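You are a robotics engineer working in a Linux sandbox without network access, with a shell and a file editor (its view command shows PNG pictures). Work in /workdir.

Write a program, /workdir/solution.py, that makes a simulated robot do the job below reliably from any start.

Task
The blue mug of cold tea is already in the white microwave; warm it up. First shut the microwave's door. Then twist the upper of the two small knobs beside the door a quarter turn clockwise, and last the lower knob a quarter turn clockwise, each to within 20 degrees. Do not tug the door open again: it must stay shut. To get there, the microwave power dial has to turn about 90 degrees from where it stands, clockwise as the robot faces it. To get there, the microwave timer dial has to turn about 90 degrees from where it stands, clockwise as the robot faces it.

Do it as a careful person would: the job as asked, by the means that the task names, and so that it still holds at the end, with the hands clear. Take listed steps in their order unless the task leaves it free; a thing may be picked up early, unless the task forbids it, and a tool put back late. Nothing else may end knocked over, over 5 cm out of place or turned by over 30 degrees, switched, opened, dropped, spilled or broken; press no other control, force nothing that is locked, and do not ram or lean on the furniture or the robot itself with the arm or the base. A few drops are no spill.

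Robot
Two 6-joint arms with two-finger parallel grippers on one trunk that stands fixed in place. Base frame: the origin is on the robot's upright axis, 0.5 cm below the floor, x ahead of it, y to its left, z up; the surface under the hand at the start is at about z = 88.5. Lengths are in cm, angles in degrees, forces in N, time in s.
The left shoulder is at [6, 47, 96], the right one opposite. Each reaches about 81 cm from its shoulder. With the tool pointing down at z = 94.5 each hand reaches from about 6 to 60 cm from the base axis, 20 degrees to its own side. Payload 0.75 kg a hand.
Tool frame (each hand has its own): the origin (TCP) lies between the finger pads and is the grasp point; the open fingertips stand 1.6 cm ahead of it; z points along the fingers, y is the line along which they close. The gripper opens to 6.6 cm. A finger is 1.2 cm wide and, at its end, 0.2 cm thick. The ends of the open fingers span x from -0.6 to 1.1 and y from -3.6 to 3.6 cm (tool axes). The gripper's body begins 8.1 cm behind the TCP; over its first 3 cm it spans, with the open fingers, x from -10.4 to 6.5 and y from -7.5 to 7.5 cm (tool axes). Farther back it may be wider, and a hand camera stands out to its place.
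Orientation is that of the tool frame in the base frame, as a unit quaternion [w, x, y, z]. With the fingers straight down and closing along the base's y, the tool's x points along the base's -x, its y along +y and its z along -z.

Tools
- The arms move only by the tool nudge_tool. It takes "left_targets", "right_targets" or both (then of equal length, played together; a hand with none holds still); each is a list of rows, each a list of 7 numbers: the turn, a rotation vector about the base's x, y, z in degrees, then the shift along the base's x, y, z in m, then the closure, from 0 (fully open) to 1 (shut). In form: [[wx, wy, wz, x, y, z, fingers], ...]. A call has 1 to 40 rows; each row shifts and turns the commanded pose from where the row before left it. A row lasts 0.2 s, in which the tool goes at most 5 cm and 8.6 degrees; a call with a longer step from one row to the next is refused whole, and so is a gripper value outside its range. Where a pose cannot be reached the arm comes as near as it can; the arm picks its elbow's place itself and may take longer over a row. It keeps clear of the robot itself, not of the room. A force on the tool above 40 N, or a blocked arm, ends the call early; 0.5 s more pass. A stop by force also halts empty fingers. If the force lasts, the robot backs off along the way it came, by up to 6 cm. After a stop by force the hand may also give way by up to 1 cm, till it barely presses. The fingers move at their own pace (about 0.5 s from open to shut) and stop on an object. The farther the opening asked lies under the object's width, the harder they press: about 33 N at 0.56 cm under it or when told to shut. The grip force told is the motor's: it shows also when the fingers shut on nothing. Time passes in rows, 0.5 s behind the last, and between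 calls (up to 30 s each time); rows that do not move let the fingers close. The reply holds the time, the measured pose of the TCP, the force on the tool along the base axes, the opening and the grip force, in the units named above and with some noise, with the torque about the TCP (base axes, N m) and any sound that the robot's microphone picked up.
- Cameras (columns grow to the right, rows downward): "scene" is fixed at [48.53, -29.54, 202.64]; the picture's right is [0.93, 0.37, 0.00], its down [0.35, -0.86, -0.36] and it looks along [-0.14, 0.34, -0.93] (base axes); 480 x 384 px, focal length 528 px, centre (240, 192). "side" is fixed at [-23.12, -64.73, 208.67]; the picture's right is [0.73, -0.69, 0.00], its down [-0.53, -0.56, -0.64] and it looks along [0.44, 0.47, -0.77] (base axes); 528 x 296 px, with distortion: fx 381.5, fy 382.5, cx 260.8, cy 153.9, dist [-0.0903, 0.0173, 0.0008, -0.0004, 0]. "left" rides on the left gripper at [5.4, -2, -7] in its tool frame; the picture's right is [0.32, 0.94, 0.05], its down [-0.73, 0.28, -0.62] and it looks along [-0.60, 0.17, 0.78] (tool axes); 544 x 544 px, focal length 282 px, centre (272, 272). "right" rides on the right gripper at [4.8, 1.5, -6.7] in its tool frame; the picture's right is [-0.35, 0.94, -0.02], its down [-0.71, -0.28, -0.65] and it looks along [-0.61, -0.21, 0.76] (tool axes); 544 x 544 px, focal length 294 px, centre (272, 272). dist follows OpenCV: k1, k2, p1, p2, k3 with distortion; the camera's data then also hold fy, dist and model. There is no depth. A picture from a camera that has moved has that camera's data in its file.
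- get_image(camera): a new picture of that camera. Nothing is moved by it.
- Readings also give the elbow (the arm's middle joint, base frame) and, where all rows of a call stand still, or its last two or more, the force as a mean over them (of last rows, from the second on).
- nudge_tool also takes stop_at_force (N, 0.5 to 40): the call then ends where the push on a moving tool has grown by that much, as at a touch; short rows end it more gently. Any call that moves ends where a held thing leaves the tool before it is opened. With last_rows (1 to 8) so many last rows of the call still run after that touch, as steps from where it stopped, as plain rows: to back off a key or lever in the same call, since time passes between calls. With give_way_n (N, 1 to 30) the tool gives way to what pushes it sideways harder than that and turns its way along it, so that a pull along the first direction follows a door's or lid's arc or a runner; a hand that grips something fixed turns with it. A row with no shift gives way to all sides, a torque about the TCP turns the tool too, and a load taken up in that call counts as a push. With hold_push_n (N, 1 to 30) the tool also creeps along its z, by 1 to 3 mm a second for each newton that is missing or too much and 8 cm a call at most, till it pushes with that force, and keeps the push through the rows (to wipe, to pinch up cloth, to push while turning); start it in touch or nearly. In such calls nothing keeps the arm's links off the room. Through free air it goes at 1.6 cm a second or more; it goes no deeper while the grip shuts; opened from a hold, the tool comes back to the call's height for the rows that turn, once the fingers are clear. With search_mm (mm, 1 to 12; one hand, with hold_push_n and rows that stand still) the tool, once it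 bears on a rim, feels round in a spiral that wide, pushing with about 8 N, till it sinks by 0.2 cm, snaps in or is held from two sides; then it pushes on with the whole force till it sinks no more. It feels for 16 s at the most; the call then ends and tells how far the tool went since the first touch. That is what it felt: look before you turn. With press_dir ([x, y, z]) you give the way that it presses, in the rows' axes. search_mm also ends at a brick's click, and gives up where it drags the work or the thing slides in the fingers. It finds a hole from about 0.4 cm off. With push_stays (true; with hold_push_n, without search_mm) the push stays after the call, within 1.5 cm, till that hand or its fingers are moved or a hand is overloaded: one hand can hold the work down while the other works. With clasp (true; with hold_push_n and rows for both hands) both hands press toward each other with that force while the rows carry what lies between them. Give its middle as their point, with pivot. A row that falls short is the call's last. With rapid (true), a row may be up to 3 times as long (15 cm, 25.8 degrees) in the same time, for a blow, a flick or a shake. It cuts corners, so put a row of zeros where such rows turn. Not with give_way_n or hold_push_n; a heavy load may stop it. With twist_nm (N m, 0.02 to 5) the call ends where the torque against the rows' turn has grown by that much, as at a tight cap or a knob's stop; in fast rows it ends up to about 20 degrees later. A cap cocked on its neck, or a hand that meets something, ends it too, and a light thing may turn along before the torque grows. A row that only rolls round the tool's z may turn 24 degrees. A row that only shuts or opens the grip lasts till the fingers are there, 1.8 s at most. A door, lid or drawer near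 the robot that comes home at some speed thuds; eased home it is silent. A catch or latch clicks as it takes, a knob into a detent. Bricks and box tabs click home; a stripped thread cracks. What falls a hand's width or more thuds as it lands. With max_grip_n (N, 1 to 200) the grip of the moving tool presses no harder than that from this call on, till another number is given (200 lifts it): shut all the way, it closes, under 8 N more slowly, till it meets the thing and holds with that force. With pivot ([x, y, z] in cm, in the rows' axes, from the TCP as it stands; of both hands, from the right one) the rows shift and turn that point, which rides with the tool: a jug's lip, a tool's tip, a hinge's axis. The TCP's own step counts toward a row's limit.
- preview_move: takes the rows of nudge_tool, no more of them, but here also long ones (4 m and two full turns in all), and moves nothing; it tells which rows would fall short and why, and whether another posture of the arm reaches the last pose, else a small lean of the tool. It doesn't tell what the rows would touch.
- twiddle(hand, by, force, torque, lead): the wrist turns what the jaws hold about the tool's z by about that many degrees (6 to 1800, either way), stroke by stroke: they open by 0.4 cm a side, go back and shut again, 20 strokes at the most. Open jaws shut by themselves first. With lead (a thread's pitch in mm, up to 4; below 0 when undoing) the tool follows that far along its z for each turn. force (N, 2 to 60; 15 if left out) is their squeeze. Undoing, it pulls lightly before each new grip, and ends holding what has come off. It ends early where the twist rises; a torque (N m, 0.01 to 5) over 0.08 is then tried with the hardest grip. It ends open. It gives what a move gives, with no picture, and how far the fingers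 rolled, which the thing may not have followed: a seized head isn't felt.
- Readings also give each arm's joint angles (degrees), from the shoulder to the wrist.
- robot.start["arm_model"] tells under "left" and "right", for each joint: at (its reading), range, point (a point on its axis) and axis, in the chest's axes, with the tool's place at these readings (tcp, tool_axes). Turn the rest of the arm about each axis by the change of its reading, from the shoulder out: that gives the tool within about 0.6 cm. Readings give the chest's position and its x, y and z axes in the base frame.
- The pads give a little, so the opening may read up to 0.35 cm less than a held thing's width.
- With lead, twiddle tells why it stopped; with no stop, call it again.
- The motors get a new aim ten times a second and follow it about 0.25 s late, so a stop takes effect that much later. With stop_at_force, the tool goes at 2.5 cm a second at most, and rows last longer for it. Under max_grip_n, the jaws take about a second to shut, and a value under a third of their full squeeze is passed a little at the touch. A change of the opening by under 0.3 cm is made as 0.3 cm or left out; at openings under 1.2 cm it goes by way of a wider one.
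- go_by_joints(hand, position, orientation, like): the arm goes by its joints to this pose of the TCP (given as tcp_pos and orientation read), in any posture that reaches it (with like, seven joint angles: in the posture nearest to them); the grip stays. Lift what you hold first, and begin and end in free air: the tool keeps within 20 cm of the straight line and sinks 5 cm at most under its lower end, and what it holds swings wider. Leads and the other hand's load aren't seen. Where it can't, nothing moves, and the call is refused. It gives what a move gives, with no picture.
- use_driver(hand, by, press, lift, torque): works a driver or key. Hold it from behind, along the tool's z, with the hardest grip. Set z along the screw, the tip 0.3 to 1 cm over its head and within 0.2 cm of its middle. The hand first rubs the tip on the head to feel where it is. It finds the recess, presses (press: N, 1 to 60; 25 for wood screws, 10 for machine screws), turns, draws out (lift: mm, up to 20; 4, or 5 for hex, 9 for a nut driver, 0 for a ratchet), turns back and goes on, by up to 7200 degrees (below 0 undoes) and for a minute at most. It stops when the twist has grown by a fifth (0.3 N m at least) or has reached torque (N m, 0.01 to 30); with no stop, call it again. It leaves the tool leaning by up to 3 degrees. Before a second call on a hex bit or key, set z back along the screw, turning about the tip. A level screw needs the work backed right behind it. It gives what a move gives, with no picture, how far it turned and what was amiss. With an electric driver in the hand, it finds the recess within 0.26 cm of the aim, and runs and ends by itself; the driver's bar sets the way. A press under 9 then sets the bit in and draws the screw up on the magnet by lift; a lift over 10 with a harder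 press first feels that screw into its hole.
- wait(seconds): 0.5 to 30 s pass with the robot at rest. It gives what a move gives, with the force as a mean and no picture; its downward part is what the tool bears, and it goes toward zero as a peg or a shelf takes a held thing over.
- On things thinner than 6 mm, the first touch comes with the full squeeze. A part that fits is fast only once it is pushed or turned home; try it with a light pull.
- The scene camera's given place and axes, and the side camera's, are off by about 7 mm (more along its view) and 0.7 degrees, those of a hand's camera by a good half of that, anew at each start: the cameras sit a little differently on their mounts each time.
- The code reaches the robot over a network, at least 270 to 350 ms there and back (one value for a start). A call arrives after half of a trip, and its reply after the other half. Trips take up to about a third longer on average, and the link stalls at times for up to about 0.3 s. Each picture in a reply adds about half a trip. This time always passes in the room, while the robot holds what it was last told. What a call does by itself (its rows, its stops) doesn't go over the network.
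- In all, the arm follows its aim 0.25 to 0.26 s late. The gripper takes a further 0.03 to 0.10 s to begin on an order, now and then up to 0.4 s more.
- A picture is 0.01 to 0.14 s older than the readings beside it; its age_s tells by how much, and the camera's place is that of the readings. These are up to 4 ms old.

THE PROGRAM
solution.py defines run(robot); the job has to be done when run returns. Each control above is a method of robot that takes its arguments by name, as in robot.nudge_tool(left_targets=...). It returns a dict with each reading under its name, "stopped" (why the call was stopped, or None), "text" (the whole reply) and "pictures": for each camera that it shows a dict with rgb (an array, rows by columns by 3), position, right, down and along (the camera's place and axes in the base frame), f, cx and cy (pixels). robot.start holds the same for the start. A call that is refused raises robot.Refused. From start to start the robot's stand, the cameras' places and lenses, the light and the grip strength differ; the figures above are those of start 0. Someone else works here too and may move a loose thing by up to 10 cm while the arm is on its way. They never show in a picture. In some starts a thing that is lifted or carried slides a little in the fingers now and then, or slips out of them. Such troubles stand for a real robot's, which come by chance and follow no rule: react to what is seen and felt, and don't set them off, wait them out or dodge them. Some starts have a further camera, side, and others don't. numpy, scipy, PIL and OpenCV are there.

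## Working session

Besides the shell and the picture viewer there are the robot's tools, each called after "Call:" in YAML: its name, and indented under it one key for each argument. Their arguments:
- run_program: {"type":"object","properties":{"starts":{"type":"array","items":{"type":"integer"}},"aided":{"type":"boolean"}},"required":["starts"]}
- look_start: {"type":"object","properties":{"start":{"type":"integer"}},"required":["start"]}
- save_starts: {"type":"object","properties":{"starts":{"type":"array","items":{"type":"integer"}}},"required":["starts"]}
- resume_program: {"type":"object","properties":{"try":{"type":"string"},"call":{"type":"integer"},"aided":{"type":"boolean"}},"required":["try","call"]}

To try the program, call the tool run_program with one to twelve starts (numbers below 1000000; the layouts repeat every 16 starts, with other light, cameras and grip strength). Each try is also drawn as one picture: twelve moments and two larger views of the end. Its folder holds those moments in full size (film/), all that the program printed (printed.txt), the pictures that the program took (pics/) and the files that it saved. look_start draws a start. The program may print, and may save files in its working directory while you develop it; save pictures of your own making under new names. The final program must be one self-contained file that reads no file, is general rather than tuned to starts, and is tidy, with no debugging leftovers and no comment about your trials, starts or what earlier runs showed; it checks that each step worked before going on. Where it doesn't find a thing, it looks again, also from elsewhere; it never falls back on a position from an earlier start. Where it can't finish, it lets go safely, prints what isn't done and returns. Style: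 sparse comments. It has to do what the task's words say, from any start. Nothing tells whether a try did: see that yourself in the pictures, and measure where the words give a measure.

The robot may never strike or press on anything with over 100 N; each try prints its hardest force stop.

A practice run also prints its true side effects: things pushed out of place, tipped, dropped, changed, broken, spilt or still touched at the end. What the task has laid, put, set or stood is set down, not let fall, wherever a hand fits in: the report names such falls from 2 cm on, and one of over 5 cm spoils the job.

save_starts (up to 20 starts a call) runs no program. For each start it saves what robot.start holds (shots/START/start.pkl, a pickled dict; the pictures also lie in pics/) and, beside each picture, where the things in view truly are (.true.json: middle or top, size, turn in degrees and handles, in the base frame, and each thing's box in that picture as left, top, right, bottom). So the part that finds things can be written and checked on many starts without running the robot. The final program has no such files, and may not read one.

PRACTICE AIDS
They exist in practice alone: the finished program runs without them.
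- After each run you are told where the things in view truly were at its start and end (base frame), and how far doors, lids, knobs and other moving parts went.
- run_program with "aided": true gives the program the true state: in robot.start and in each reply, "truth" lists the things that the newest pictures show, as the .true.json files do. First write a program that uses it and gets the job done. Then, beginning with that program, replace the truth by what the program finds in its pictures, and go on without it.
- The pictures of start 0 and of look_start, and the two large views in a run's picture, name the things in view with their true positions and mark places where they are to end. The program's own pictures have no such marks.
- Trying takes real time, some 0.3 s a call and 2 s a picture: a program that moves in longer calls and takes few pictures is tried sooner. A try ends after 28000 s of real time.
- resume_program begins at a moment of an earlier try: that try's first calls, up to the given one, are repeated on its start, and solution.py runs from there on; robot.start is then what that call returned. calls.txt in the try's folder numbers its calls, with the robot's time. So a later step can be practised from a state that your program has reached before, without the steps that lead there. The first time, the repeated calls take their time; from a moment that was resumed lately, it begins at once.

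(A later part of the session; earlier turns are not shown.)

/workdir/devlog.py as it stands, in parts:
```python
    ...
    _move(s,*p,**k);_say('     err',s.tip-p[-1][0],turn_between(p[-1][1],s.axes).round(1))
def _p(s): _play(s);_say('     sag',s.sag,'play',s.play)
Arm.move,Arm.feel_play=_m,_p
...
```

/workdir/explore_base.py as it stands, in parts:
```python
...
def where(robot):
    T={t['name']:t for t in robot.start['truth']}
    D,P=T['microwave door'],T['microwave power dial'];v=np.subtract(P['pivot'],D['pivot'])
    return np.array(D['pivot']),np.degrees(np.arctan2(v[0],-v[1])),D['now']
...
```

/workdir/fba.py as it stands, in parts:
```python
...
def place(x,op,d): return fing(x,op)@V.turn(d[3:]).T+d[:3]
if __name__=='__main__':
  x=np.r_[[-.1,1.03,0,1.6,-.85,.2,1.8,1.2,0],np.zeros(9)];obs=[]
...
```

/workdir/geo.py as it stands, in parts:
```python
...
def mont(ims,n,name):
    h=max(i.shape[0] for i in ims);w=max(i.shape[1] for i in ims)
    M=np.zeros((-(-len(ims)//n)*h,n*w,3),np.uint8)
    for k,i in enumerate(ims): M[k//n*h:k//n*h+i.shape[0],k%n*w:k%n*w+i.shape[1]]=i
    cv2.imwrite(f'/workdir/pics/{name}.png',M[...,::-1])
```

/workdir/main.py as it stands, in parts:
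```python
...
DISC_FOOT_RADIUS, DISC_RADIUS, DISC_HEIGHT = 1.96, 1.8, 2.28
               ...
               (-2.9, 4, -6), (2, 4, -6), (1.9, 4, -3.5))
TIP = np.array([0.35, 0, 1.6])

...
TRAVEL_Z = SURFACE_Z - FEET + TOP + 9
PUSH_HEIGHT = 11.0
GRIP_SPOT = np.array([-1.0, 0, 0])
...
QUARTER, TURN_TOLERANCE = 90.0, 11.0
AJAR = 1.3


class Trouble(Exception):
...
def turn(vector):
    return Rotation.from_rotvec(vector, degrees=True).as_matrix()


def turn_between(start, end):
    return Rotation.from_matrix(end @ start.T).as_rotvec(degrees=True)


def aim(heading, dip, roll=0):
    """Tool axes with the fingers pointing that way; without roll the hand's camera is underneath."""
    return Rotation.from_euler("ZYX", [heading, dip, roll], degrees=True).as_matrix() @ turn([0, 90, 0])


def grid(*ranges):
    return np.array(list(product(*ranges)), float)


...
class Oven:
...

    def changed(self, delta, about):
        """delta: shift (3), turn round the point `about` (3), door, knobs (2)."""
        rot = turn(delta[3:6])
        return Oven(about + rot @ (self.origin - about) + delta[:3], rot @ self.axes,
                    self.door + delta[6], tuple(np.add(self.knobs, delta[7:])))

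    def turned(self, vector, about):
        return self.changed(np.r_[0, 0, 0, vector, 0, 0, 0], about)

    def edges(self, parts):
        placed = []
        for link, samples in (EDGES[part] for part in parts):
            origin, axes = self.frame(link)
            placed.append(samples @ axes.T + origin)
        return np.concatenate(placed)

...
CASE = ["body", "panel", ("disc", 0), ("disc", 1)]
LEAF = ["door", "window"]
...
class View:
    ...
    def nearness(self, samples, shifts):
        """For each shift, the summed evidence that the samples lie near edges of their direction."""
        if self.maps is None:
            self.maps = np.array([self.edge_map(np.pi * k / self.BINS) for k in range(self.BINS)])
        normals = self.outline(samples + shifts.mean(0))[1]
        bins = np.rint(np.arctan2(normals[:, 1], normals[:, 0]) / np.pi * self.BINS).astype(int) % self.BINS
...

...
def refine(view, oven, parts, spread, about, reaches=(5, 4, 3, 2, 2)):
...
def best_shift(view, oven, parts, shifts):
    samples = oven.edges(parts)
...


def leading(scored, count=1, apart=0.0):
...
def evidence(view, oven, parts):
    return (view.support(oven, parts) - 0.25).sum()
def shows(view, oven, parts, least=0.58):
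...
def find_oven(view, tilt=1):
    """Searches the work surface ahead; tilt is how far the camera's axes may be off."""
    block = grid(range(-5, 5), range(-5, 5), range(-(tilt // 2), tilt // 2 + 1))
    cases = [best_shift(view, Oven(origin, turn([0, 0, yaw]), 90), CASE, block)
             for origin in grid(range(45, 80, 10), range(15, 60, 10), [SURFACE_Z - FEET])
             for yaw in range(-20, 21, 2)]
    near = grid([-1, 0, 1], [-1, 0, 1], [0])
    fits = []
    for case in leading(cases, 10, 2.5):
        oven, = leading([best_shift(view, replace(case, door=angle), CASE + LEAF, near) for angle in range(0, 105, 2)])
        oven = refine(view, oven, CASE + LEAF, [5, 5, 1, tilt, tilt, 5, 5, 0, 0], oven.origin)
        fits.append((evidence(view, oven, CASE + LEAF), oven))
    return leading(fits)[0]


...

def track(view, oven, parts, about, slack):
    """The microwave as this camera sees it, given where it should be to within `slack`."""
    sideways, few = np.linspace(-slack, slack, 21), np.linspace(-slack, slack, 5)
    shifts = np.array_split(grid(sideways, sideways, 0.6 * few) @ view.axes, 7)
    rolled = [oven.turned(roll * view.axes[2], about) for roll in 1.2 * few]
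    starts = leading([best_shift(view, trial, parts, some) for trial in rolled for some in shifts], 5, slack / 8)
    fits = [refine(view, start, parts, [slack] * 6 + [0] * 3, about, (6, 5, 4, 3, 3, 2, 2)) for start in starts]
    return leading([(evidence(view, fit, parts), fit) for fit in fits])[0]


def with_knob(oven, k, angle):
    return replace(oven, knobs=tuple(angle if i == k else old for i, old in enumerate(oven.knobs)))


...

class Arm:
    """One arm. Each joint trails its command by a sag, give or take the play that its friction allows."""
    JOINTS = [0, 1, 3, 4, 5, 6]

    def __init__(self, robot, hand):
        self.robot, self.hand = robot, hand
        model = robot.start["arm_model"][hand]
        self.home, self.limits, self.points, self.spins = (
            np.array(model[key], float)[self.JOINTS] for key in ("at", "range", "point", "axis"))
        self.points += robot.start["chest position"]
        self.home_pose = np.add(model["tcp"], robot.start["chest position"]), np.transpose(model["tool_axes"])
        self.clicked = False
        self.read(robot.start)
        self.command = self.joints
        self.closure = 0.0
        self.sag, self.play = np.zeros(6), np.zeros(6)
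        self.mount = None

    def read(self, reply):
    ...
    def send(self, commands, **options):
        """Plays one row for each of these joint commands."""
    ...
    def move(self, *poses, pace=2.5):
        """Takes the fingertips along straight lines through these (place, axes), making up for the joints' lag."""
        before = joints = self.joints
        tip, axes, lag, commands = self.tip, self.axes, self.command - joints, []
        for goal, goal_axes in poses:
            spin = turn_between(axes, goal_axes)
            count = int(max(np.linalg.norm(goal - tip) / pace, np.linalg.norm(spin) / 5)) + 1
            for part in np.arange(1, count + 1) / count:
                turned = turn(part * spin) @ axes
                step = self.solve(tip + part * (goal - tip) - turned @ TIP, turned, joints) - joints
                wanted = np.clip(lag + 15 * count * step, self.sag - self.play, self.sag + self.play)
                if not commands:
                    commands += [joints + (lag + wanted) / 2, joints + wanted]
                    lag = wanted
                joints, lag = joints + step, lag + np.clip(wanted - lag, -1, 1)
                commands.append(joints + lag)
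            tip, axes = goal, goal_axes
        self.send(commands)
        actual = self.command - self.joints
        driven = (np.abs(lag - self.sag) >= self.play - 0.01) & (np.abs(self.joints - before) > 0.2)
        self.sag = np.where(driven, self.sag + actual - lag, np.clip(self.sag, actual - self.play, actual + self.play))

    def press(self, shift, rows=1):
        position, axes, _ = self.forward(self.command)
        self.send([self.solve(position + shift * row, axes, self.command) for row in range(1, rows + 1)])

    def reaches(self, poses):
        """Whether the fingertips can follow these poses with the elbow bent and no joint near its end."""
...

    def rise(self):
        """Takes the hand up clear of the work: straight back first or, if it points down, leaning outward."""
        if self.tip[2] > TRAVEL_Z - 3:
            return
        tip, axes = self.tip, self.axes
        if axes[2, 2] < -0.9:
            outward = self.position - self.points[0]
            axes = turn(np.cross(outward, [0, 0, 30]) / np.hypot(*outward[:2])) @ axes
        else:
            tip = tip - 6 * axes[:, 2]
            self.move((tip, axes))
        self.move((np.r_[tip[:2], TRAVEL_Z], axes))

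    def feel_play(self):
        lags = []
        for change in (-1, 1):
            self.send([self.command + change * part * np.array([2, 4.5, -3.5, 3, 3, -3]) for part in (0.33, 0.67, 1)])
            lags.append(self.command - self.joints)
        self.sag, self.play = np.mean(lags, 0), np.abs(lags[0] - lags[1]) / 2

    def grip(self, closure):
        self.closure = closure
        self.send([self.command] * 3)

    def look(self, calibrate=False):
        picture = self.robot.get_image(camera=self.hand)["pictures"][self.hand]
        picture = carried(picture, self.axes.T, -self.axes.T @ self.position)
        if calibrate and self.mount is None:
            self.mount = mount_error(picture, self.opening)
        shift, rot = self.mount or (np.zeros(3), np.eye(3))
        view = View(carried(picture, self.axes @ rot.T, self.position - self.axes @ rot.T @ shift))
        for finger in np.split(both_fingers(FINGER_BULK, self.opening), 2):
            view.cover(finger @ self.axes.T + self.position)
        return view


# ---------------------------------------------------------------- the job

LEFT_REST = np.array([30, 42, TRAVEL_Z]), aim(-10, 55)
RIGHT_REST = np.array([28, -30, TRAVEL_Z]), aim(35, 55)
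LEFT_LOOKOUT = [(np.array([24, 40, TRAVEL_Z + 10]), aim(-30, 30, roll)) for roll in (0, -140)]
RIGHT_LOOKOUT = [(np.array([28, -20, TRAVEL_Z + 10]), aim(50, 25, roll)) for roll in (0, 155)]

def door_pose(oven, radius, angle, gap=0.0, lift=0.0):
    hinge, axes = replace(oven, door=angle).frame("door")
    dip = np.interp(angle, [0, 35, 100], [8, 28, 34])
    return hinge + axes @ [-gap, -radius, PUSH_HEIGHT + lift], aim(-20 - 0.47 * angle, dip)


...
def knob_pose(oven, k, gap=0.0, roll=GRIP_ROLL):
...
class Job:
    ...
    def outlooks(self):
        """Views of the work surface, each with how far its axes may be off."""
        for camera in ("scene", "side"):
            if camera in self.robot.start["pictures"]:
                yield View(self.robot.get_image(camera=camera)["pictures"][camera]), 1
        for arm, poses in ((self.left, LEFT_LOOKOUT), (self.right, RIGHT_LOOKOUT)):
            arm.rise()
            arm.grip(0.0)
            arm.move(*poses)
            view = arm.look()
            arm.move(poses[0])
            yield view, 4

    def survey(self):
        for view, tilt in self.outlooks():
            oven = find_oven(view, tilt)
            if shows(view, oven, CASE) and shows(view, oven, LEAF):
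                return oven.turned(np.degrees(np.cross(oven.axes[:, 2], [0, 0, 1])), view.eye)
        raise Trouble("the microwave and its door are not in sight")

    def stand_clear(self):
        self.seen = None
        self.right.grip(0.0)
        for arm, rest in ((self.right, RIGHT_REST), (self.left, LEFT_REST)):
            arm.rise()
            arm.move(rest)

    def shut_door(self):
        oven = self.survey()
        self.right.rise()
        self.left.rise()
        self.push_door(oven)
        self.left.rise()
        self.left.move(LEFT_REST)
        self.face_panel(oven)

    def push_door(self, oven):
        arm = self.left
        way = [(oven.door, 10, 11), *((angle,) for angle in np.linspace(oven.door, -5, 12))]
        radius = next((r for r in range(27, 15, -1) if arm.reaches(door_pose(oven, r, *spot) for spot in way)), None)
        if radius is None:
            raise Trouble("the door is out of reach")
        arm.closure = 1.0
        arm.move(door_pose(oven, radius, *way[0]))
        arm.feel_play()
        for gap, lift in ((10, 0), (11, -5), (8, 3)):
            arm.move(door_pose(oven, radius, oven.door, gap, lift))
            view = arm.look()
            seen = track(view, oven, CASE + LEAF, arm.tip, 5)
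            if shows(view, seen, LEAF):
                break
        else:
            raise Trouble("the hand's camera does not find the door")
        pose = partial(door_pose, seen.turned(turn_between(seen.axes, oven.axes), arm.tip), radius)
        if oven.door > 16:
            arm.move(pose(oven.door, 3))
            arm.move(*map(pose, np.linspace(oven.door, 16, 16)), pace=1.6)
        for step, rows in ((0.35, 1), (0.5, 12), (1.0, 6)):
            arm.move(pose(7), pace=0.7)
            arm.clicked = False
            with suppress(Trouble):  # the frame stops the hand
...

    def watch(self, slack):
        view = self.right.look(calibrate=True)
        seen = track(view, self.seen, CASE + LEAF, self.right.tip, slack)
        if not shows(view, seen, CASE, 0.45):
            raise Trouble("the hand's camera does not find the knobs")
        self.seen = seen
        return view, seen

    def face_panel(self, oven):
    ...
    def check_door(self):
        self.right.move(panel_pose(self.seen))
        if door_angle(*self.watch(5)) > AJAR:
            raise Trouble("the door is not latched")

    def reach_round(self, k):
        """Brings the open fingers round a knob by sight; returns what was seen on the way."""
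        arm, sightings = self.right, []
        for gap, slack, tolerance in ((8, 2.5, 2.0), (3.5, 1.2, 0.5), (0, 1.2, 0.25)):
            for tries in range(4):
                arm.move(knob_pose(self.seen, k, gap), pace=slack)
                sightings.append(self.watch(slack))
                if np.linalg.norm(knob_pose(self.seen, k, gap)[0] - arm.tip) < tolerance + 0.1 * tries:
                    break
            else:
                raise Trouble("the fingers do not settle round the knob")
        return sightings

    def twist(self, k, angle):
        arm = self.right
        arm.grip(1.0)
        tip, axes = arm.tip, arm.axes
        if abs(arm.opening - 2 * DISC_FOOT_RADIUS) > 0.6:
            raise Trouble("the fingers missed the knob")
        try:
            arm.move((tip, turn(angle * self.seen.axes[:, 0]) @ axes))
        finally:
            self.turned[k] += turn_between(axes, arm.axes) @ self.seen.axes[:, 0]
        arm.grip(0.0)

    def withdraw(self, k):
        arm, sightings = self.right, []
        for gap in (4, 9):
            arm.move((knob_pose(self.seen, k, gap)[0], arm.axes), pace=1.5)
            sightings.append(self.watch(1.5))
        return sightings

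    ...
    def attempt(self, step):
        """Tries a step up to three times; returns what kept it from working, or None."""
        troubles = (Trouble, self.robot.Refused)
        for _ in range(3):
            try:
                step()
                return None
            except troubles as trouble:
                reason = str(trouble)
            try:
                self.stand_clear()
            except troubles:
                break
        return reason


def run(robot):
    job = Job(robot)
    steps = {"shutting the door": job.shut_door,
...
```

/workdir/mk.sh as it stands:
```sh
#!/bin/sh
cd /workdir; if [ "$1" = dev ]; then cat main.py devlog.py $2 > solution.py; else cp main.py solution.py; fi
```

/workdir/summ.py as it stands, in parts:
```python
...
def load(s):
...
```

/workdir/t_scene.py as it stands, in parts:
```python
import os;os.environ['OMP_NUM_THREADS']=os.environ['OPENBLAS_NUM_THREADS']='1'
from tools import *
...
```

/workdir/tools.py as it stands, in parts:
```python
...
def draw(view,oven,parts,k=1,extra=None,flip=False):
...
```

View /workdir/pics/a.png

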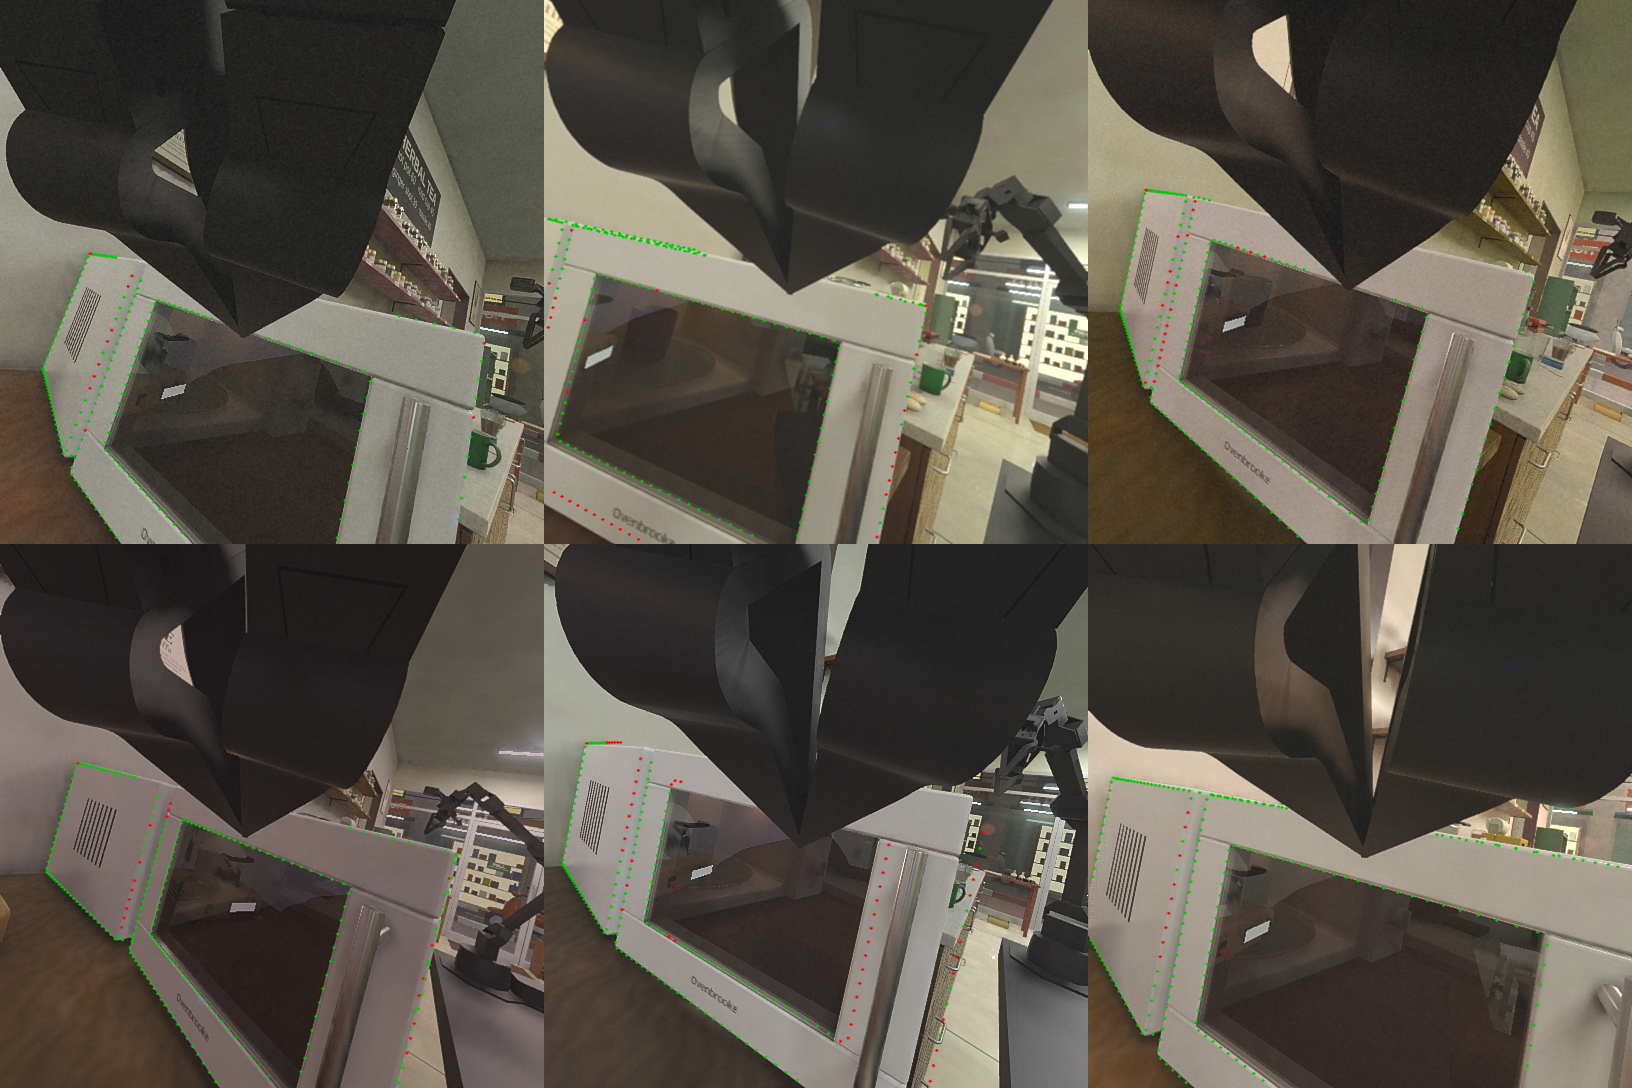

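```bash
cd /workdir && python3 - <<'E'
s=open('main.py').read()
def cut(s,a,b,new):
    i=s.index(a);j=s.index(b,i);return s[:i]+new+s[j:]
s=s.replace("TIP = np.array([0.35, 0, 1.6])","TIP = np.array([0, 0, 1.6])").replace("PUSH_HEIGHT = 11.0","PUSH_HEIGHT = 10.8")
s=cut(s,'def track(','def with_knob','''def track(view, oven, parts, about, slack):
    """The microwave as this camera sees it, given where it should be to within `slack`."""
    sideways, few = np.linspace(-slack, slack, 17), np.array([-slack, 0, slack])
    shifts = grid(sideways, sideways, 0.4 * few) @ view.axes
    turns = grid(few, few, np.linspace(-slack, slack, 5)) @ view.axes
    starts = leading([best_shift(view, oven.turned(vector, about), parts, shifts) for vector in turns], 8)
    fits = [refine(view, start, parts, [slack] * 6 + [0], about, (8, 6, 5, 4, 3, 2, 2)) for start in [oven, *starts]]
    best, = leading([(evidence(view, fit, parts), fit) for fit in fits])
    return track(view, best, parts, about, slack / 2.5) if slack > 3 else best


''')
s=cut(s,'    def changed(','    def turned(','''    def changed(self, delta, about):
        """delta: shift (3), turn round the point `about` (3), swing of the door."""
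        rot = turn(delta[3:6])
        return Oven(about + rot @ (self.origin - about) + delta[:3], rot @ self.axes, self.door + delta[6], self.knobs)

''')
s=s.replace("np.r_[0, 0, 0, vector, 0, 0, 0]","np.r_[0, 0, 0, vector, 0]").replace("[5, 5, 1, tilt, tilt, 5, 5, 0, 0]","[5, 5, 1, tilt, tilt, 5, 5]")
s=s.replace('''"""One arm. Each joint trails its command by a sag, give or take the play that its friction allows."""''','''"""One arm. Friction makes each joint trail its command, by up to the joint's play."""''')
s=s.replace("self.sag, self.play = np.zeros(6), np.zeros(6)","self.play = np.zeros(6)")
s=s.replace("self.sag - self.play, self.sag + self.play","-self.play, self.play")
s=cut(s,'        actual = self.command - self.joints','    def press(','''        driven = (np.abs(lag) >= self.play - 0.01) & (np.abs(self.joints - before) > 0.2)
        self.command = self.joints + np.where(driven, lag, np.clip(self.command - self.joints, -self.play, self.play))

    def roll(self, angle):
        self.send([self.command + [0, 0, 0, 0, 0, part] for part in np.linspace(0, angle, int(abs(angle) / 6) + 2)])

''')
s=s.replace("self.sag, self.play = np.mean(lags, 0), np.abs(lags[0] - lags[1]) / 2","self.play = np.abs(lags[1] - lags[0]) / 2\n        self.command = self.joints + (lags[1] - lags[0]) / 2")
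s=s.replace('''        self.closure = closure
        self.send([self.command] * 3)''','''        """Sets the fingers, and takes the strain off the joints."""
        self.closure = closure
        self.send([self.joints] * 3)''')
s=cut(s,'    def rise(','    def feel_play','''    def retire(self):
        """Takes the hand clear of the work: straight back first or, if it points down, up and leaning outward."""
        if self.axes[2, 2] < -0.95:
            outward = self.position - self.points[0]
            lean = turn(np.cross(outward, [0, 0, 30]) / np.hypot(*outward[:2]))
            self.move((np.r_[self.tip[:2], TRAVEL_Z], lean @ self.axes))
        elif self.tip[2] < TRAVEL_Z - 5:
            self.move((self.tip - 7 * self.axes[:, 2], self.axes), pace=1.5)
        self.move(RESTS[self.hand])

''')
s=cut(s,'LEFT_REST = ','\n\ndef door_pose','')
s=s.replace('''class Arm:''','''RESTS = {"left": (np.array([32, 42, TRAVEL_Z]), aim(-10, 55)), "right": (np.array([30, -26, TRAVEL_Z]), aim(40, 55))}
LOOKOUTS = {"left": [(np.array([24, 40, TRAVEL_Z + 10]), aim(-30, 30, roll)) for roll in (0, -140)],
            "right": [(np.array([28, -20, TRAVEL_Z + 10]), aim(50, 25, roll)) for roll in (0, 155)]}


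class Arm:''')
s=s.replace('''# ---------------------------------------------------------------- the job



''','''# ---------------------------------------------------------------- the job

''')
s=cut(s,'        for arm, poses in ((self.left','    def survey','''        self.stand_clear()
        for arm in (self.left, self.right):
            arm.move(*LOOKOUTS[arm.hand])
            view = arm.look()
            arm.move(LOOKOUTS[arm.hand][0])
            yield view, 4

''')
s=cut(s,'    def stand_clear','    def watch','''    def stand_clear(self):
        self.seen = None
        if self.right.closure:
            self.right.grip(0.0)
        self.right.retire()
        self.left.retire()
        self.left.closure = 0.0

    def shut_door(self):
        oven = self.survey()
        self.stand_clear()
        pose = self.face_door(oven)
        self.swing_door(pose, oven.door)
        self.latch_door(pose, oven.axes @ PRESS_WAY)
        self.left.retire()
        self.face_panel(oven)

    def face_door(self, oven):
        """Brings the left hand before the door's top frame; returns its pose there by the door's angle."""
        arm = self.left
        way = [(oven.door, 10, 11), *((angle,) for angle in np.linspace(oven.door, -5, 12))]
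        radius = next((r for r in range(27, 15, -1) if arm.reaches(door_pose(oven, r, *spot) for spot in way)), None)
        if radius is None:
            raise Trouble("the door is out of reach")
        arm.move(door_pose(oven, radius, *way[0]))
        arm.feel_play()
        for gap, lift in ((10, 0), (11, -5), (8, 3)):
            arm.move(door_pose(oven, radius, oven.door, gap, lift))
            view = arm.look()
            seen = track(view, oven, CASE + LEAF, arm.tip, 4)
            if shows(view, seen, LEAF, 0.68):
                return partial(door_pose, seen.turned(turn_between(seen.axes, oven.axes), arm.tip), radius)
        raise Trouble("the hand's camera does not find the door")

    def swing_door(self, pose, start):
        self.left.closure = 1.0
        self.left.move(pose(start, 3.5))
        for angle in np.arange(start, 15, -18):
            self.left.move(*map(pose, np.linspace(angle, max(angle - 18, 15), 4)), pace=1.6)

    def latch_door(self, pose, way):
        """Eases the door home till it clicks. A stiff catch stops a slow hand, so then the push gets brisker."""
        arm = self.left
        arm.clicked = False
        for step, rows in ((0.35, 1), (1.0, 6), (1.5, 4)):
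            with suppress(Trouble):
                arm.move(pose(7), pace=0.7)
                for _ in range(round(6 / step / rows)):
                    if not arm.clicked:
                        arm.press(step * way, rows)
            if arm.clicked:
                return

''')
s=s.replace("AJAR = 1.3\n","AJAR = 1.3\nPRESS_WAY = np.array([1, 0.4, 0])\n")
s=s.replace("def look(self, calibrate=False):","def look(self):").replace("if calibrate and self.mount is None:","if self.mount is None:").replace("look(calibrate=True)","look()")
s=s.replace("self.watch(5)","self.watch(4)")
s=cut(s,'    def reach_round','    def withdraw','''    def reach_round(self, k):
        """Brings the open fingers round a knob by sight; returns what was seen on the way."""
        arm, sightings = self.right, []
        for gap, slack, tolerance in ((8, 2.5, 2.0), (3.5, 1.2, 0.5), (0, 1.2, 0.25)):
            for tries in range(4):
                arm.move(knob_pose(self.seen, k, gap), pace=0.7 * slack)
                sightings.append(self.watch(slack))
                if np.linalg.norm(knob_pose(self.seen, k, gap)[0] - arm.tip) < tolerance + 0.1 * tries:
                    break
            else:
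                raise Trouble("the fingers do not settle round the knob")
        return sightings

    def twist(self, k, angle):
        arm = self.right
        arm.grip(1.0)
        if abs(arm.opening - 2 * DISC_FOOT_RADIUS) > 0.6:
            raise Trouble("the fingers missed the knob")
        before = arm.joints[5]
        try:
            arm.roll(angle)
        finally:
            self.turned[k] += arm.joints[5] - before
        arm.grip(0.0)

''')
open('main.py','w').write(s)
d=open('devlog.py').read().replace("'     sag',s.sag,'play'","'     play'")
open('devlog.py','w').write(d)
E
./mk.sh dev
cat > t_track.py <<'E'
from tools import *
import time
for f in sorted(sum((glob.glob(f'runs/{p}*/log.pkl') for p in sys.argv[1:]),[])):
    ts=[]
    for i,pic,free,o0,o1,parts,about,slack in pickle.load(open(f,'rb'))[1]:
        v=V.View(pic);v.free=free;t=time.time();o=V.track(v,V.Oven(**o0),parts,about,min(slack,4));ts.append(time.time()-t);o1=V.Oven(**o1)
        d=o.axes.T@(about-o.origin)-o1.axes.T@(about-o1.origin)
        if np.abs(d).max()>.15: print(f[5:17],i,d.round(2),V.turn_between(o1.axes,o.axes).round(1),round(V.evidence(v,o1,parts)),round(V.evidence(v,o,parts)))
    print(f,np.round(ts,1))
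E
python3 t_track.py 011
```

```text
011_start101 30 [0.2  0.08 0.15] [ 0.2 -0.2 -0.2] 124 122
runs/011_start101/log.pkl [3.1 3.1 2.  1.9 1.9 1.9 2.  2.  1.9 1.9 1.9 2.1 3. ]
011_start102 8 [ 0.01  0.21 -0.47] [2.4 1.2 0. ] 101 96
011_start102 36 [0.04 0.4  0.06] [-0.6 -0.4  2.5] 111 123
runs/011_start102/log.pkl [2.6 2.9 2.  1.9 1.9 1.9 1.9 1.9 1.9 1.9 2.  1.9 2.8]
runs/011_start103/log.pkl [2.5 3. ]
011_start97/ 32 [ 0.15 -0.22 -0.01] [ 0.1 -0.6 -1.4] 139 136
011_start97/ 38 [-0.18 -0.16 -0.03] [-0.2 -0.9  0.2] 73 76
runs/011_start97/log.pkl [2.5 2.9 2.  1.9 1.9 1.9 1.8 1.8]
011_start98/ 8 [-0.93  0.59  1.2 ] [-0.1 -0.9  0.6] 83 125
runs/011_start98/log.pkl [2.4 2.8]
011_start99/ 8 [-0.21  0.17 -0.01] [0.1 0.  0.1] 124 126
011_start99/ 35 [-0.56  0.23  0.  ] [-0.8  1.1  2.9] 97 120
011_start99/ 52 [ 0.14 -0.15  0.13] [ 0.3 -0.9 -1.1] 140 148
011_start99/ 60 [ 0.11  0.18 -0.04] [-0.3 -0.3 -0.1] 88 88
011_start99/ 67 [ 0.03  0.16 -0.08] [-0.6  0.5  0.8] 94 95
011_start99/ 69 [0.1  0.02 0.16] [ 0.  -0.4  0.1] 177 178
runs/011_start99/log.pkl [2.4 2.8 1.9 1.8 1.8 1.8 1.8 1.8 2.  2.  1.9 2.  1.9 1.9 1.9 1.9 2.9]
```

```bash
cd /workdir && cat > t_bench.py <<'E'
import os;os.environ['OMP_NUM_THREADS']=os.environ['OPENBLAS_NUM_THREADS']='1'
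from tools import *
from main import *
import time,multiprocessing as mp
cv2.setNumThreads(1)
exec(open('variants.py').read())
def one(f):
    out=[]
    for i,pic,free,o0,o1,parts,about,slack in pickle.load(open(f,'rb'))[1]:
        if out and out[-1][1]==i: continue
        v=View(pic);v.free=free;r=[];v.nearness(Oven(**o0).edges(parts),np.zeros((1,3)))
        for m in METHODS:
            t=time.time();o=m(v,Oven(**o0),parts,about,min(slack,4)) if m else Oven(**o1)
            r.append((evidence(v,o,parts),o.axes.T@(about-o.origin),time.time()-t))
        out.append((f[5:17],i,r))
    return out
if __name__=='__main__':
    fs=sorted(sum((glob.glob(f'runs/{p}*/log.pkl') for p in sys.argv[1:]),[]))
    R=sum(mp.Pool(2).map(one,fs,1),[]);L=[];D=[]
    for n,i,r in R:
        b=max(r,key=lambda x:x[0]);l=[b[0]-x[0] for x in r];d=[np.linalg.norm(b[1]-x[1]) for x in r];L.append(l);D.append(d)
        if max(d)>.3: print(n,i,round(b[0]),np.round(l),np.round(d,2))
    print(len(R),'loss',np.mean(L,0).round(1),'dist',np.mean(D,0).round(3),np.max(D,0).round(2),'time',np.mean([[x[2] for x in r] for _,_,r in R],0).round(2))
E
cat > variants.py <<'E'
def best(view,parts,fits): return leading([(evidence(view,f,parts),f) for f in fits])[0]
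def wide(view,o,parts,about,slack,ws=(10,16,26)):
    return best(view,parts,[o]+[refine(view,o,parts,[slack]*6+[0],about,np.geomspace(w,2,8).round()) for w in ws])
def m1(view,oven,parts,about,slack): return wide(view,V.track(view,oven,parts,about,slack),parts,about,slack)
def coarse(view,oven,parts,about,slack,n=4):
    sideways, few = np.linspace(-slack, slack, 17), np.array([-slack, 0, slack])
    shifts = grid(sideways, sideways, 0.4 * few) @ view.axes
    turns = grid(few, few, few) @ view.axes*.8
    return leading([best_shift(view, oven.turned(vector, about), parts, shifts) for vector in turns], n)
def m2(view,oven,parts,about,slack):
    o=best(view,parts,[wide(view,s,parts,about,slack,(8,20)) for s in coarse(view,oven,parts,about,slack)])
    return wide(view,o,parts,about,slack)
def m3(view,oven,parts,about,slack):
    o=best(view,parts,[wide(view,s,parts,about,3,(8,20)) for s in coarse(view,oven,parts,about,slack)])
    return wide(view,wide(view,o,parts,about,3),parts,about,3,(4,7))
METHODS=[None,V.track,m1,m2,m3]
E
python3 t_bench.py 011 005
```

```text
011_start102 8 101 [0. 5. 5. 6. 5.] [0.   0.52 0.52 0.71 0.61]
011_start102 36 124 [13.  0.  0.  0.  0.] [0.41 0.   0.   0.   0.  ]
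011_start98/ 8 125 [42.  0.  0.  1.  1.] [1.63 0.   0.   0.01 0.01]
011_start99/ 35 121 [24.  1.  0.  0.  0.] [0.63 0.05 0.   0.05 0.  ]
67 loss [2.7 0.8 0.5 1.1 1.3] dist [0.094 0.03  0.022 0.044 0.048] [1.63 0.52 0.52 0.71 0.61] time [0.   1.06 1.17 0.74 0.8 ]
```

```bash
cd /workdir && python3 - <<'E'
from tools import *
from main import *
i,pic,free,o0,o1,parts,about,slack=pickle.load(open('runs/011_start102/log.pkl','rb'))[1][0]
v=View(pic);v.free=free;o0=Oven(**o0);rng=np.random.default_rng(0);R=[]
for n in range(600):
    s=o0.changed(np.r_[rng.normal(0,1.3,3),rng.normal(0,3,3),0],about)
    o=refine(v,s,parts,[4]*6+[0],about,np.geomspace(20,2,9).round());R.append((evidence(v,o,parts),o))
R.sort(key=lambda x:-x[0])
for e,o in R[:60:4]: print(round(e),(o.axes.T@(about-o.origin)-o0.axes.T@(about-o0.origin)).round(2),turn_between(o0.axes,o.axes).round(1),(v.axes@turn_between(o0.axes,o.axes)).round(1))
mont([draw(v,R[0][1],parts,1.5,flip=True),cv2.resize(np.ascontiguousarray((pic['rgb']*(.5+.5*free[...,None])).astype(np.uint8)[::-1,::-1]),None,fx=1.5,fy=1.5)],2,'a')
E
```

```text
96 [-0.04  0.07  1.66] [-1.   2.6  0.8] [ 0.7  1.2 -2.5]
95 [-0.02  0.12  1.63] [-0.9  2.6  0.9] [ 0.8  1.3 -2.4]
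94 [-0.03  0.11  1.62] [-0.8  2.6  0.9] [ 0.8  1.3 -2.4]
94 [-0.03  0.11  1.62] [-0.8  2.6  0.9] [ 0.8  1.3 -2.4]
94 [-0.03  0.11  1.63] [-0.9  2.6  0.9] [ 0.8  1.3 -2.4]
94 [-0.03  0.11  1.63] [-0.9  2.6  0.9] [ 0.8  1.3 -2.4]
94 [-0.03  0.06  1.63] [-0.9  2.6  0.8] [ 0.8  1.2 -2.4]
94 [-0.02  0.16  1.61] [-0.7  2.6  1. ] [ 0.9  1.4 -2.4]
94 [-0.03  0.13  1.61] [-0.8  2.6  0.9] [ 0.8  1.3 -2.4]
94 [-0.03  0.12  1.61] [-0.8  2.6  0.9] [ 0.8  1.3 -2.4]
94 [-0.03  0.12  1.62] [-0.8  2.6  0.9] [ 0.8  1.3 -2.4]
93 [-0.03  0.11  1.6 ] [-0.8  2.6  0.9] [ 0.8  1.3 -2.4]
93 [-0.03  0.14  1.61] [-0.8  2.6  1. ] [ 0.9  1.4 -2.4]
92 [-0.02  0.16  1.6 ] [-0.7  2.6  1. ] [ 0.9  1.4 -2.4]
92 [-0.03  0.12  1.6 ] [-0.8  2.6  0.9] [ 0.9  1.3 -2.4]
```

View /workdir/pics/a.png

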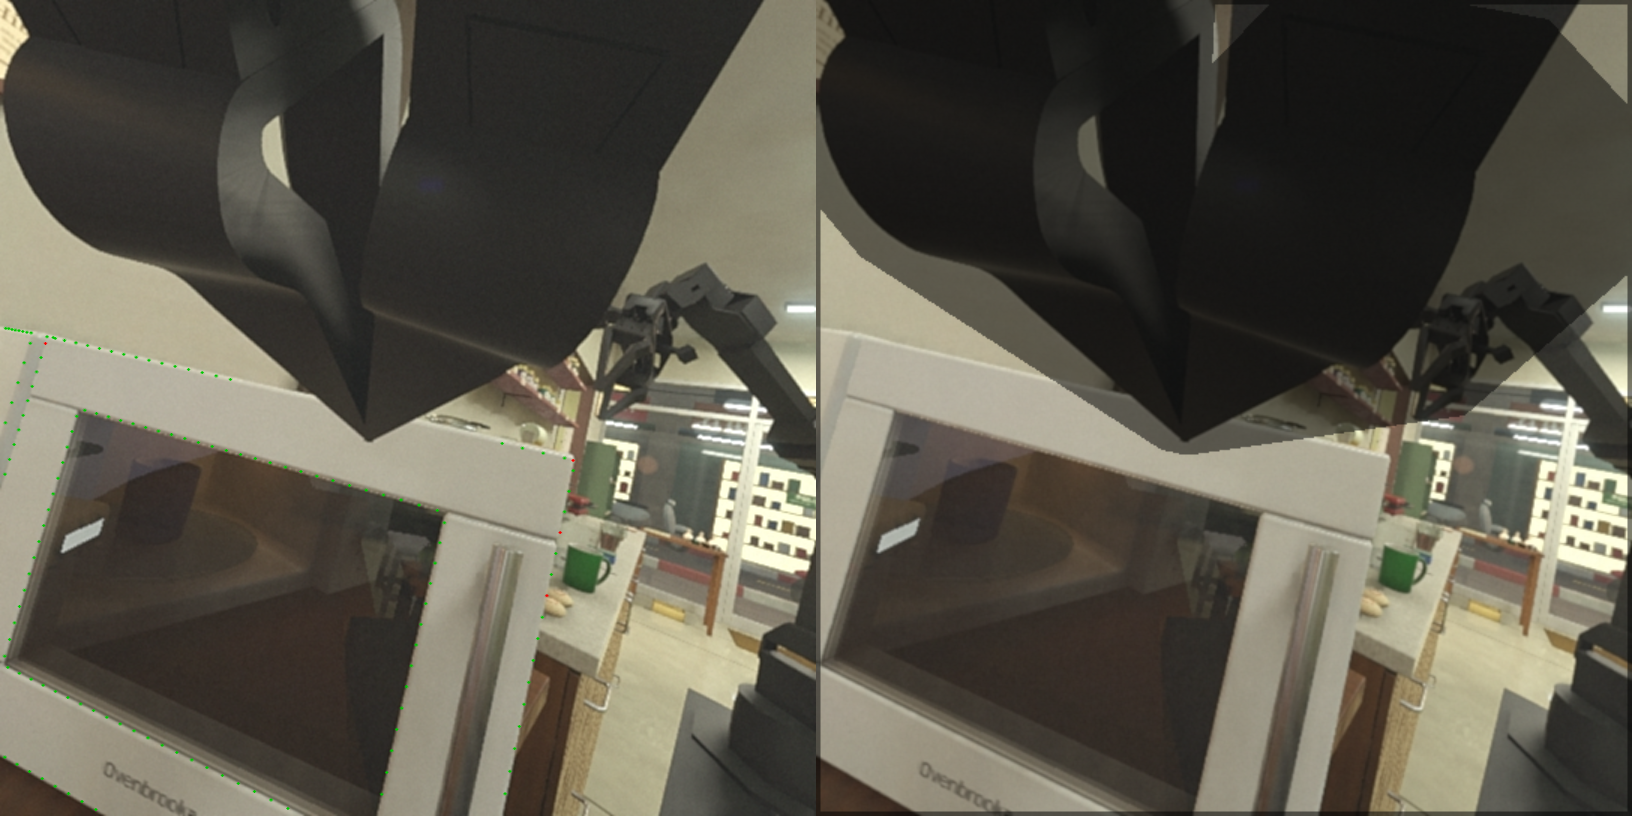

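Call:
run_program:
  starts: [97,98,99,103]

```text
start 97: the program ran to its end; ended at 167 s after 71 calls; force stops 0; side effects: none; picture: runs/012_start97/film.png
truly, at the start (base frame, cm): microwave door middle [46.0, 37.5, 102.9], turned to 99.0 degrees (shut 0.0, open 100.0); microwave power dial middle [61.8, -4.0, 108.2], turned to 0.0 degrees (shut 0.0, open 180.0); microwave timer dial middle [61.8, -4.0, 98.5], turned to -0.0 degrees (shut 0.0, open 300.0); tea mug middle [39.8, -56.2, 92.3], turned -147.0 degrees; muslin tea bundle middle [41.7, -44.6, 88.9]; muslin tea bundle middle [41.7, -37.6, 88.9]; herb brewer nozzle needle middle [64.2, -54.6, 102.6], slid to -0.0 (shut 0.0, open 0.3); herb brewer brew key middle [69.8, -60.6, 103.6], slid to -0.0 (shut 0.0, open 0.3)
truly, at the end (base frame, cm): microwave door middle [64.6, 19.0, 102.9], turned to -0.0 degrees (shut 0.0, open 100.0); microwave power dial middle [61.8, -4.0, 108.2], turned to 91.2 degrees (shut 0.0, open 180.0); microwave timer dial middle [61.8, -4.0, 98.5], turned to 86.7 degrees (shut 0.0, open 300.0); muslin tea bundle middle [41.7, -37.6, 88.9]
truly, parts that move: microwave door turns from 0 (shut) to 100 (open) degrees: 99 at the start, -0 to 99 on the way, -0 at the end; microwave power dial turns from 0 (shut) to 180 (open) degrees: 0 at the start, 0 to 91.2 on the way, 91.2 at the end; microwave timer dial turns from 0 (shut) to 300 (open) degrees: -0 at the start, -0 to 90.1 on the way, 86.7 at the end; herb brewer nozzle needle slides from 0 (shut) to 3 (open) mm: -0 at the start, -0 to -0 on the way, -0 at the end; herb brewer brew key slides from 0 (shut) to 3 (open) mm: -0 at the start, -0 to -0 on the way, -0 at the end; aroma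 diffuser lid turns from 0 (shut) to 98 (open) degrees: -0 at the start, -0 to -0 on the way, -0 at the end; microwave turntable turns from 0 (shut) to 90 (open) degrees: 0 at the start, 0 to 364 on the way, 364 at the end
The door is shut and both knobs have had their quarter turn.

start 98: the program ran to its end; ended at 150 s after 63 calls; force stops 0; side effects: none; picture: runs/012_start98/film.png
truly, at the start (base frame, cm): microwave door middle [43.4, 31.8, 102.7], turned to 77.9 degrees (shut 0.0, open 100.0); microwave power dial middle [58.7, -3.4, 108.1], turned to 0.0 degrees (shut 0.0, open 180.0); microwave timer dial middle [58.7, -3.4, 98.4], turned to -0.0 degrees (shut 0.0, open 300.0); muslin tea bundle middle [38.7, -37.1, 88.7]
truly, at the end (base frame, cm): microwave door middle [61.4, 19.6, 102.7], turned to -0.0 degrees (shut 0.0, open 100.0); microwave power dial middle [58.7, -3.4, 108.1], turned to 90.3 degrees (shut 0.0, open 180.0); microwave timer dial middle [58.7, -3.4, 98.4], turned to 86.4 degrees (shut 0.0, open 300.0); muslin tea bundle middle [38.7, -37.1, 88.7]
truly, parts that move: microwave door turns from 0 (shut) to 100 (open) degrees: 77.9 at the start, -0 to 77.9 on the way, -0 at the end; microwave power dial turns from 0 (shut) to 180 (open) degrees: 0 at the start, 0 to 90.3 on the way, 90.3 at the end; microwave timer dial turns from 0 (shut) to 300 (open) degrees: -0 at the start, -0 to 89.9 on the way, 86.4 at the end; aroma diffuser power switch turns from -28 (shut) to 28 (open) degrees: -28 at the start, -28 to -28 on the way, -28 at the end; microwave turntable turns from 0 (shut) to 90 (open) degrees: 0 at the start, 0 to 380.2 on the way, 380.2 at the end
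The door is shut and both knobs have had their quarter turn.

start 99: the program ran to its end; ended at 229 s after 98 calls; force stops 2, the hardest at 40 N; side effects: none; picture: runs/012_start99/film.png
truly, at the start (base frame, cm): microwave door middle [44.7, 22.5, 103.6], turned to 78.8 degrees (shut 0.0, open 100.0); microwave power dial middle [60.8, -12.5, 108.9], turned to 0.0 degrees (shut 0.0, open 180.0); microwave timer dial middle [60.8, -12.5, 99.2], turned to -0.0 degrees (shut 0.0, open 300.0)
truly, at the end (base frame, cm): microwave door middle [63.0, 10.5, 103.6], turned to -0.0 degrees (shut 0.0, open 100.0); microwave power dial middle [60.8, -12.5, 108.9], turned to 89.6 degrees (shut 0.0, open 180.0); microwave timer dial middle [60.8, -12.5, 99.2], turned to 85.6 degrees (shut 0.0, open 300.0); muslin tea bundle middle [41.7, -46.7, 89.5]
truly, parts that move: microwave door turns from 0 (shut) to 100 (open) degrees: 78.8 at the start, -0 to 78.8 on the way, -0 at the end; microwave power dial turns from 0 (shut) to 180 (open) degrees: 0 at the start, 0 to 89.6 on the way, 89.6 at the end; microwave timer dial turns from 0 (shut) to 300 (open) degrees: -0 at the start, -0 to 89 on the way, 85.6 at the end; aroma diffuser power switch turns from -28 (shut) to 28 (open) degrees: -28 at the start, -28 to -28 on the way, -28 at the end; aroma diffuser lid turns from 0 (shut) to 98 (open) degrees: -0 at the start, -0 to -0 on the way, -0 at the end; microwave turntable turns from 0 (shut) to 90 (open) degrees: 0 at the start, 0 to 374.5 on the way, 374.5 at the end
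The door is shut and both knobs have had their quarter turn.

start 103: the program ran to its end; ended at 163 s after 72 calls; force stops 0; side effects: none; picture: runs/012_start103/film.png
truly, at the start (base frame, cm): microwave door middle [40.0, 33.8, 103.3], turned to 73.3 degrees (shut 0.0, open 100.0); microwave power dial middle [56.4, 0.7, 108.6], turned to 0.0 degrees (shut 0.0, open 180.0); microwave timer dial middle [56.4, 0.7, 98.9], turned to -0.0 degrees (shut 0.0, open 300.0); tea mug middle [41.2, -52.7, 92.7], turned 128.0 degrees; muslin tea bundle middle [38.4, -40.9, 89.2]; muslin tea bundle middle [38.1, -33.9, 89.2]; herb brewer nozzle needle middle [61.4, -49.8, 103.0], slid to -0.0 (shut 0.0, open 0.3); herb brewer brew key middle [67.3, -55.5, 104.0], slid to -0.0 (shut 0.0, open 0.3); bar jug middle [46.2, -81.3, 95.2], turned -83.0 degrees
truly, at the end (base frame, cm): microwave door middle [58.0, 23.8, 103.3], turned to -0.0 degrees (shut 0.0, open 100.0); microwave power dial middle [56.4, 0.7, 108.6], turned to 91.2 degrees (shut 0.0, open 180.0); microwave timer dial middle [56.4, 0.7, 98.9], turned to 85.9 degrees (shut 0.0, open 300.0); muslin tea bundle middle [38.1, -33.9, 89.2]
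truly, parts that move: microwave door turns from 0 (shut) to 100 (open) degrees: 73.3 at the start, -0 to 73.3 on the way, -0 at the end; microwave power dial turns from 0 (shut) to 180 (open) degrees: 0 at the start, 0 to 91.3 on the way, 91.2 at the end; microwave timer dial turns from 0 (shut) to 300 (open) degrees: -0 at the start, -0 to 89.5 on the way, 85.9 at the end; herb brewer nozzle needle slides from 0 (shut) to 3 (open) mm: -0 at the start, -0 to -0 on the way, -0 at the end; herb brewer brew key slides from 0 (shut) to 3 (open) mm: -0 at the start, -0 to -0 on the way, -0 at the end; microwave turntable turns from 0 (shut) to 90 (open) degrees: 0 at the start, 0 to 371.9 on the way, 371.9 at the end
The door is shut and both knobs have had their quarter turn.
```

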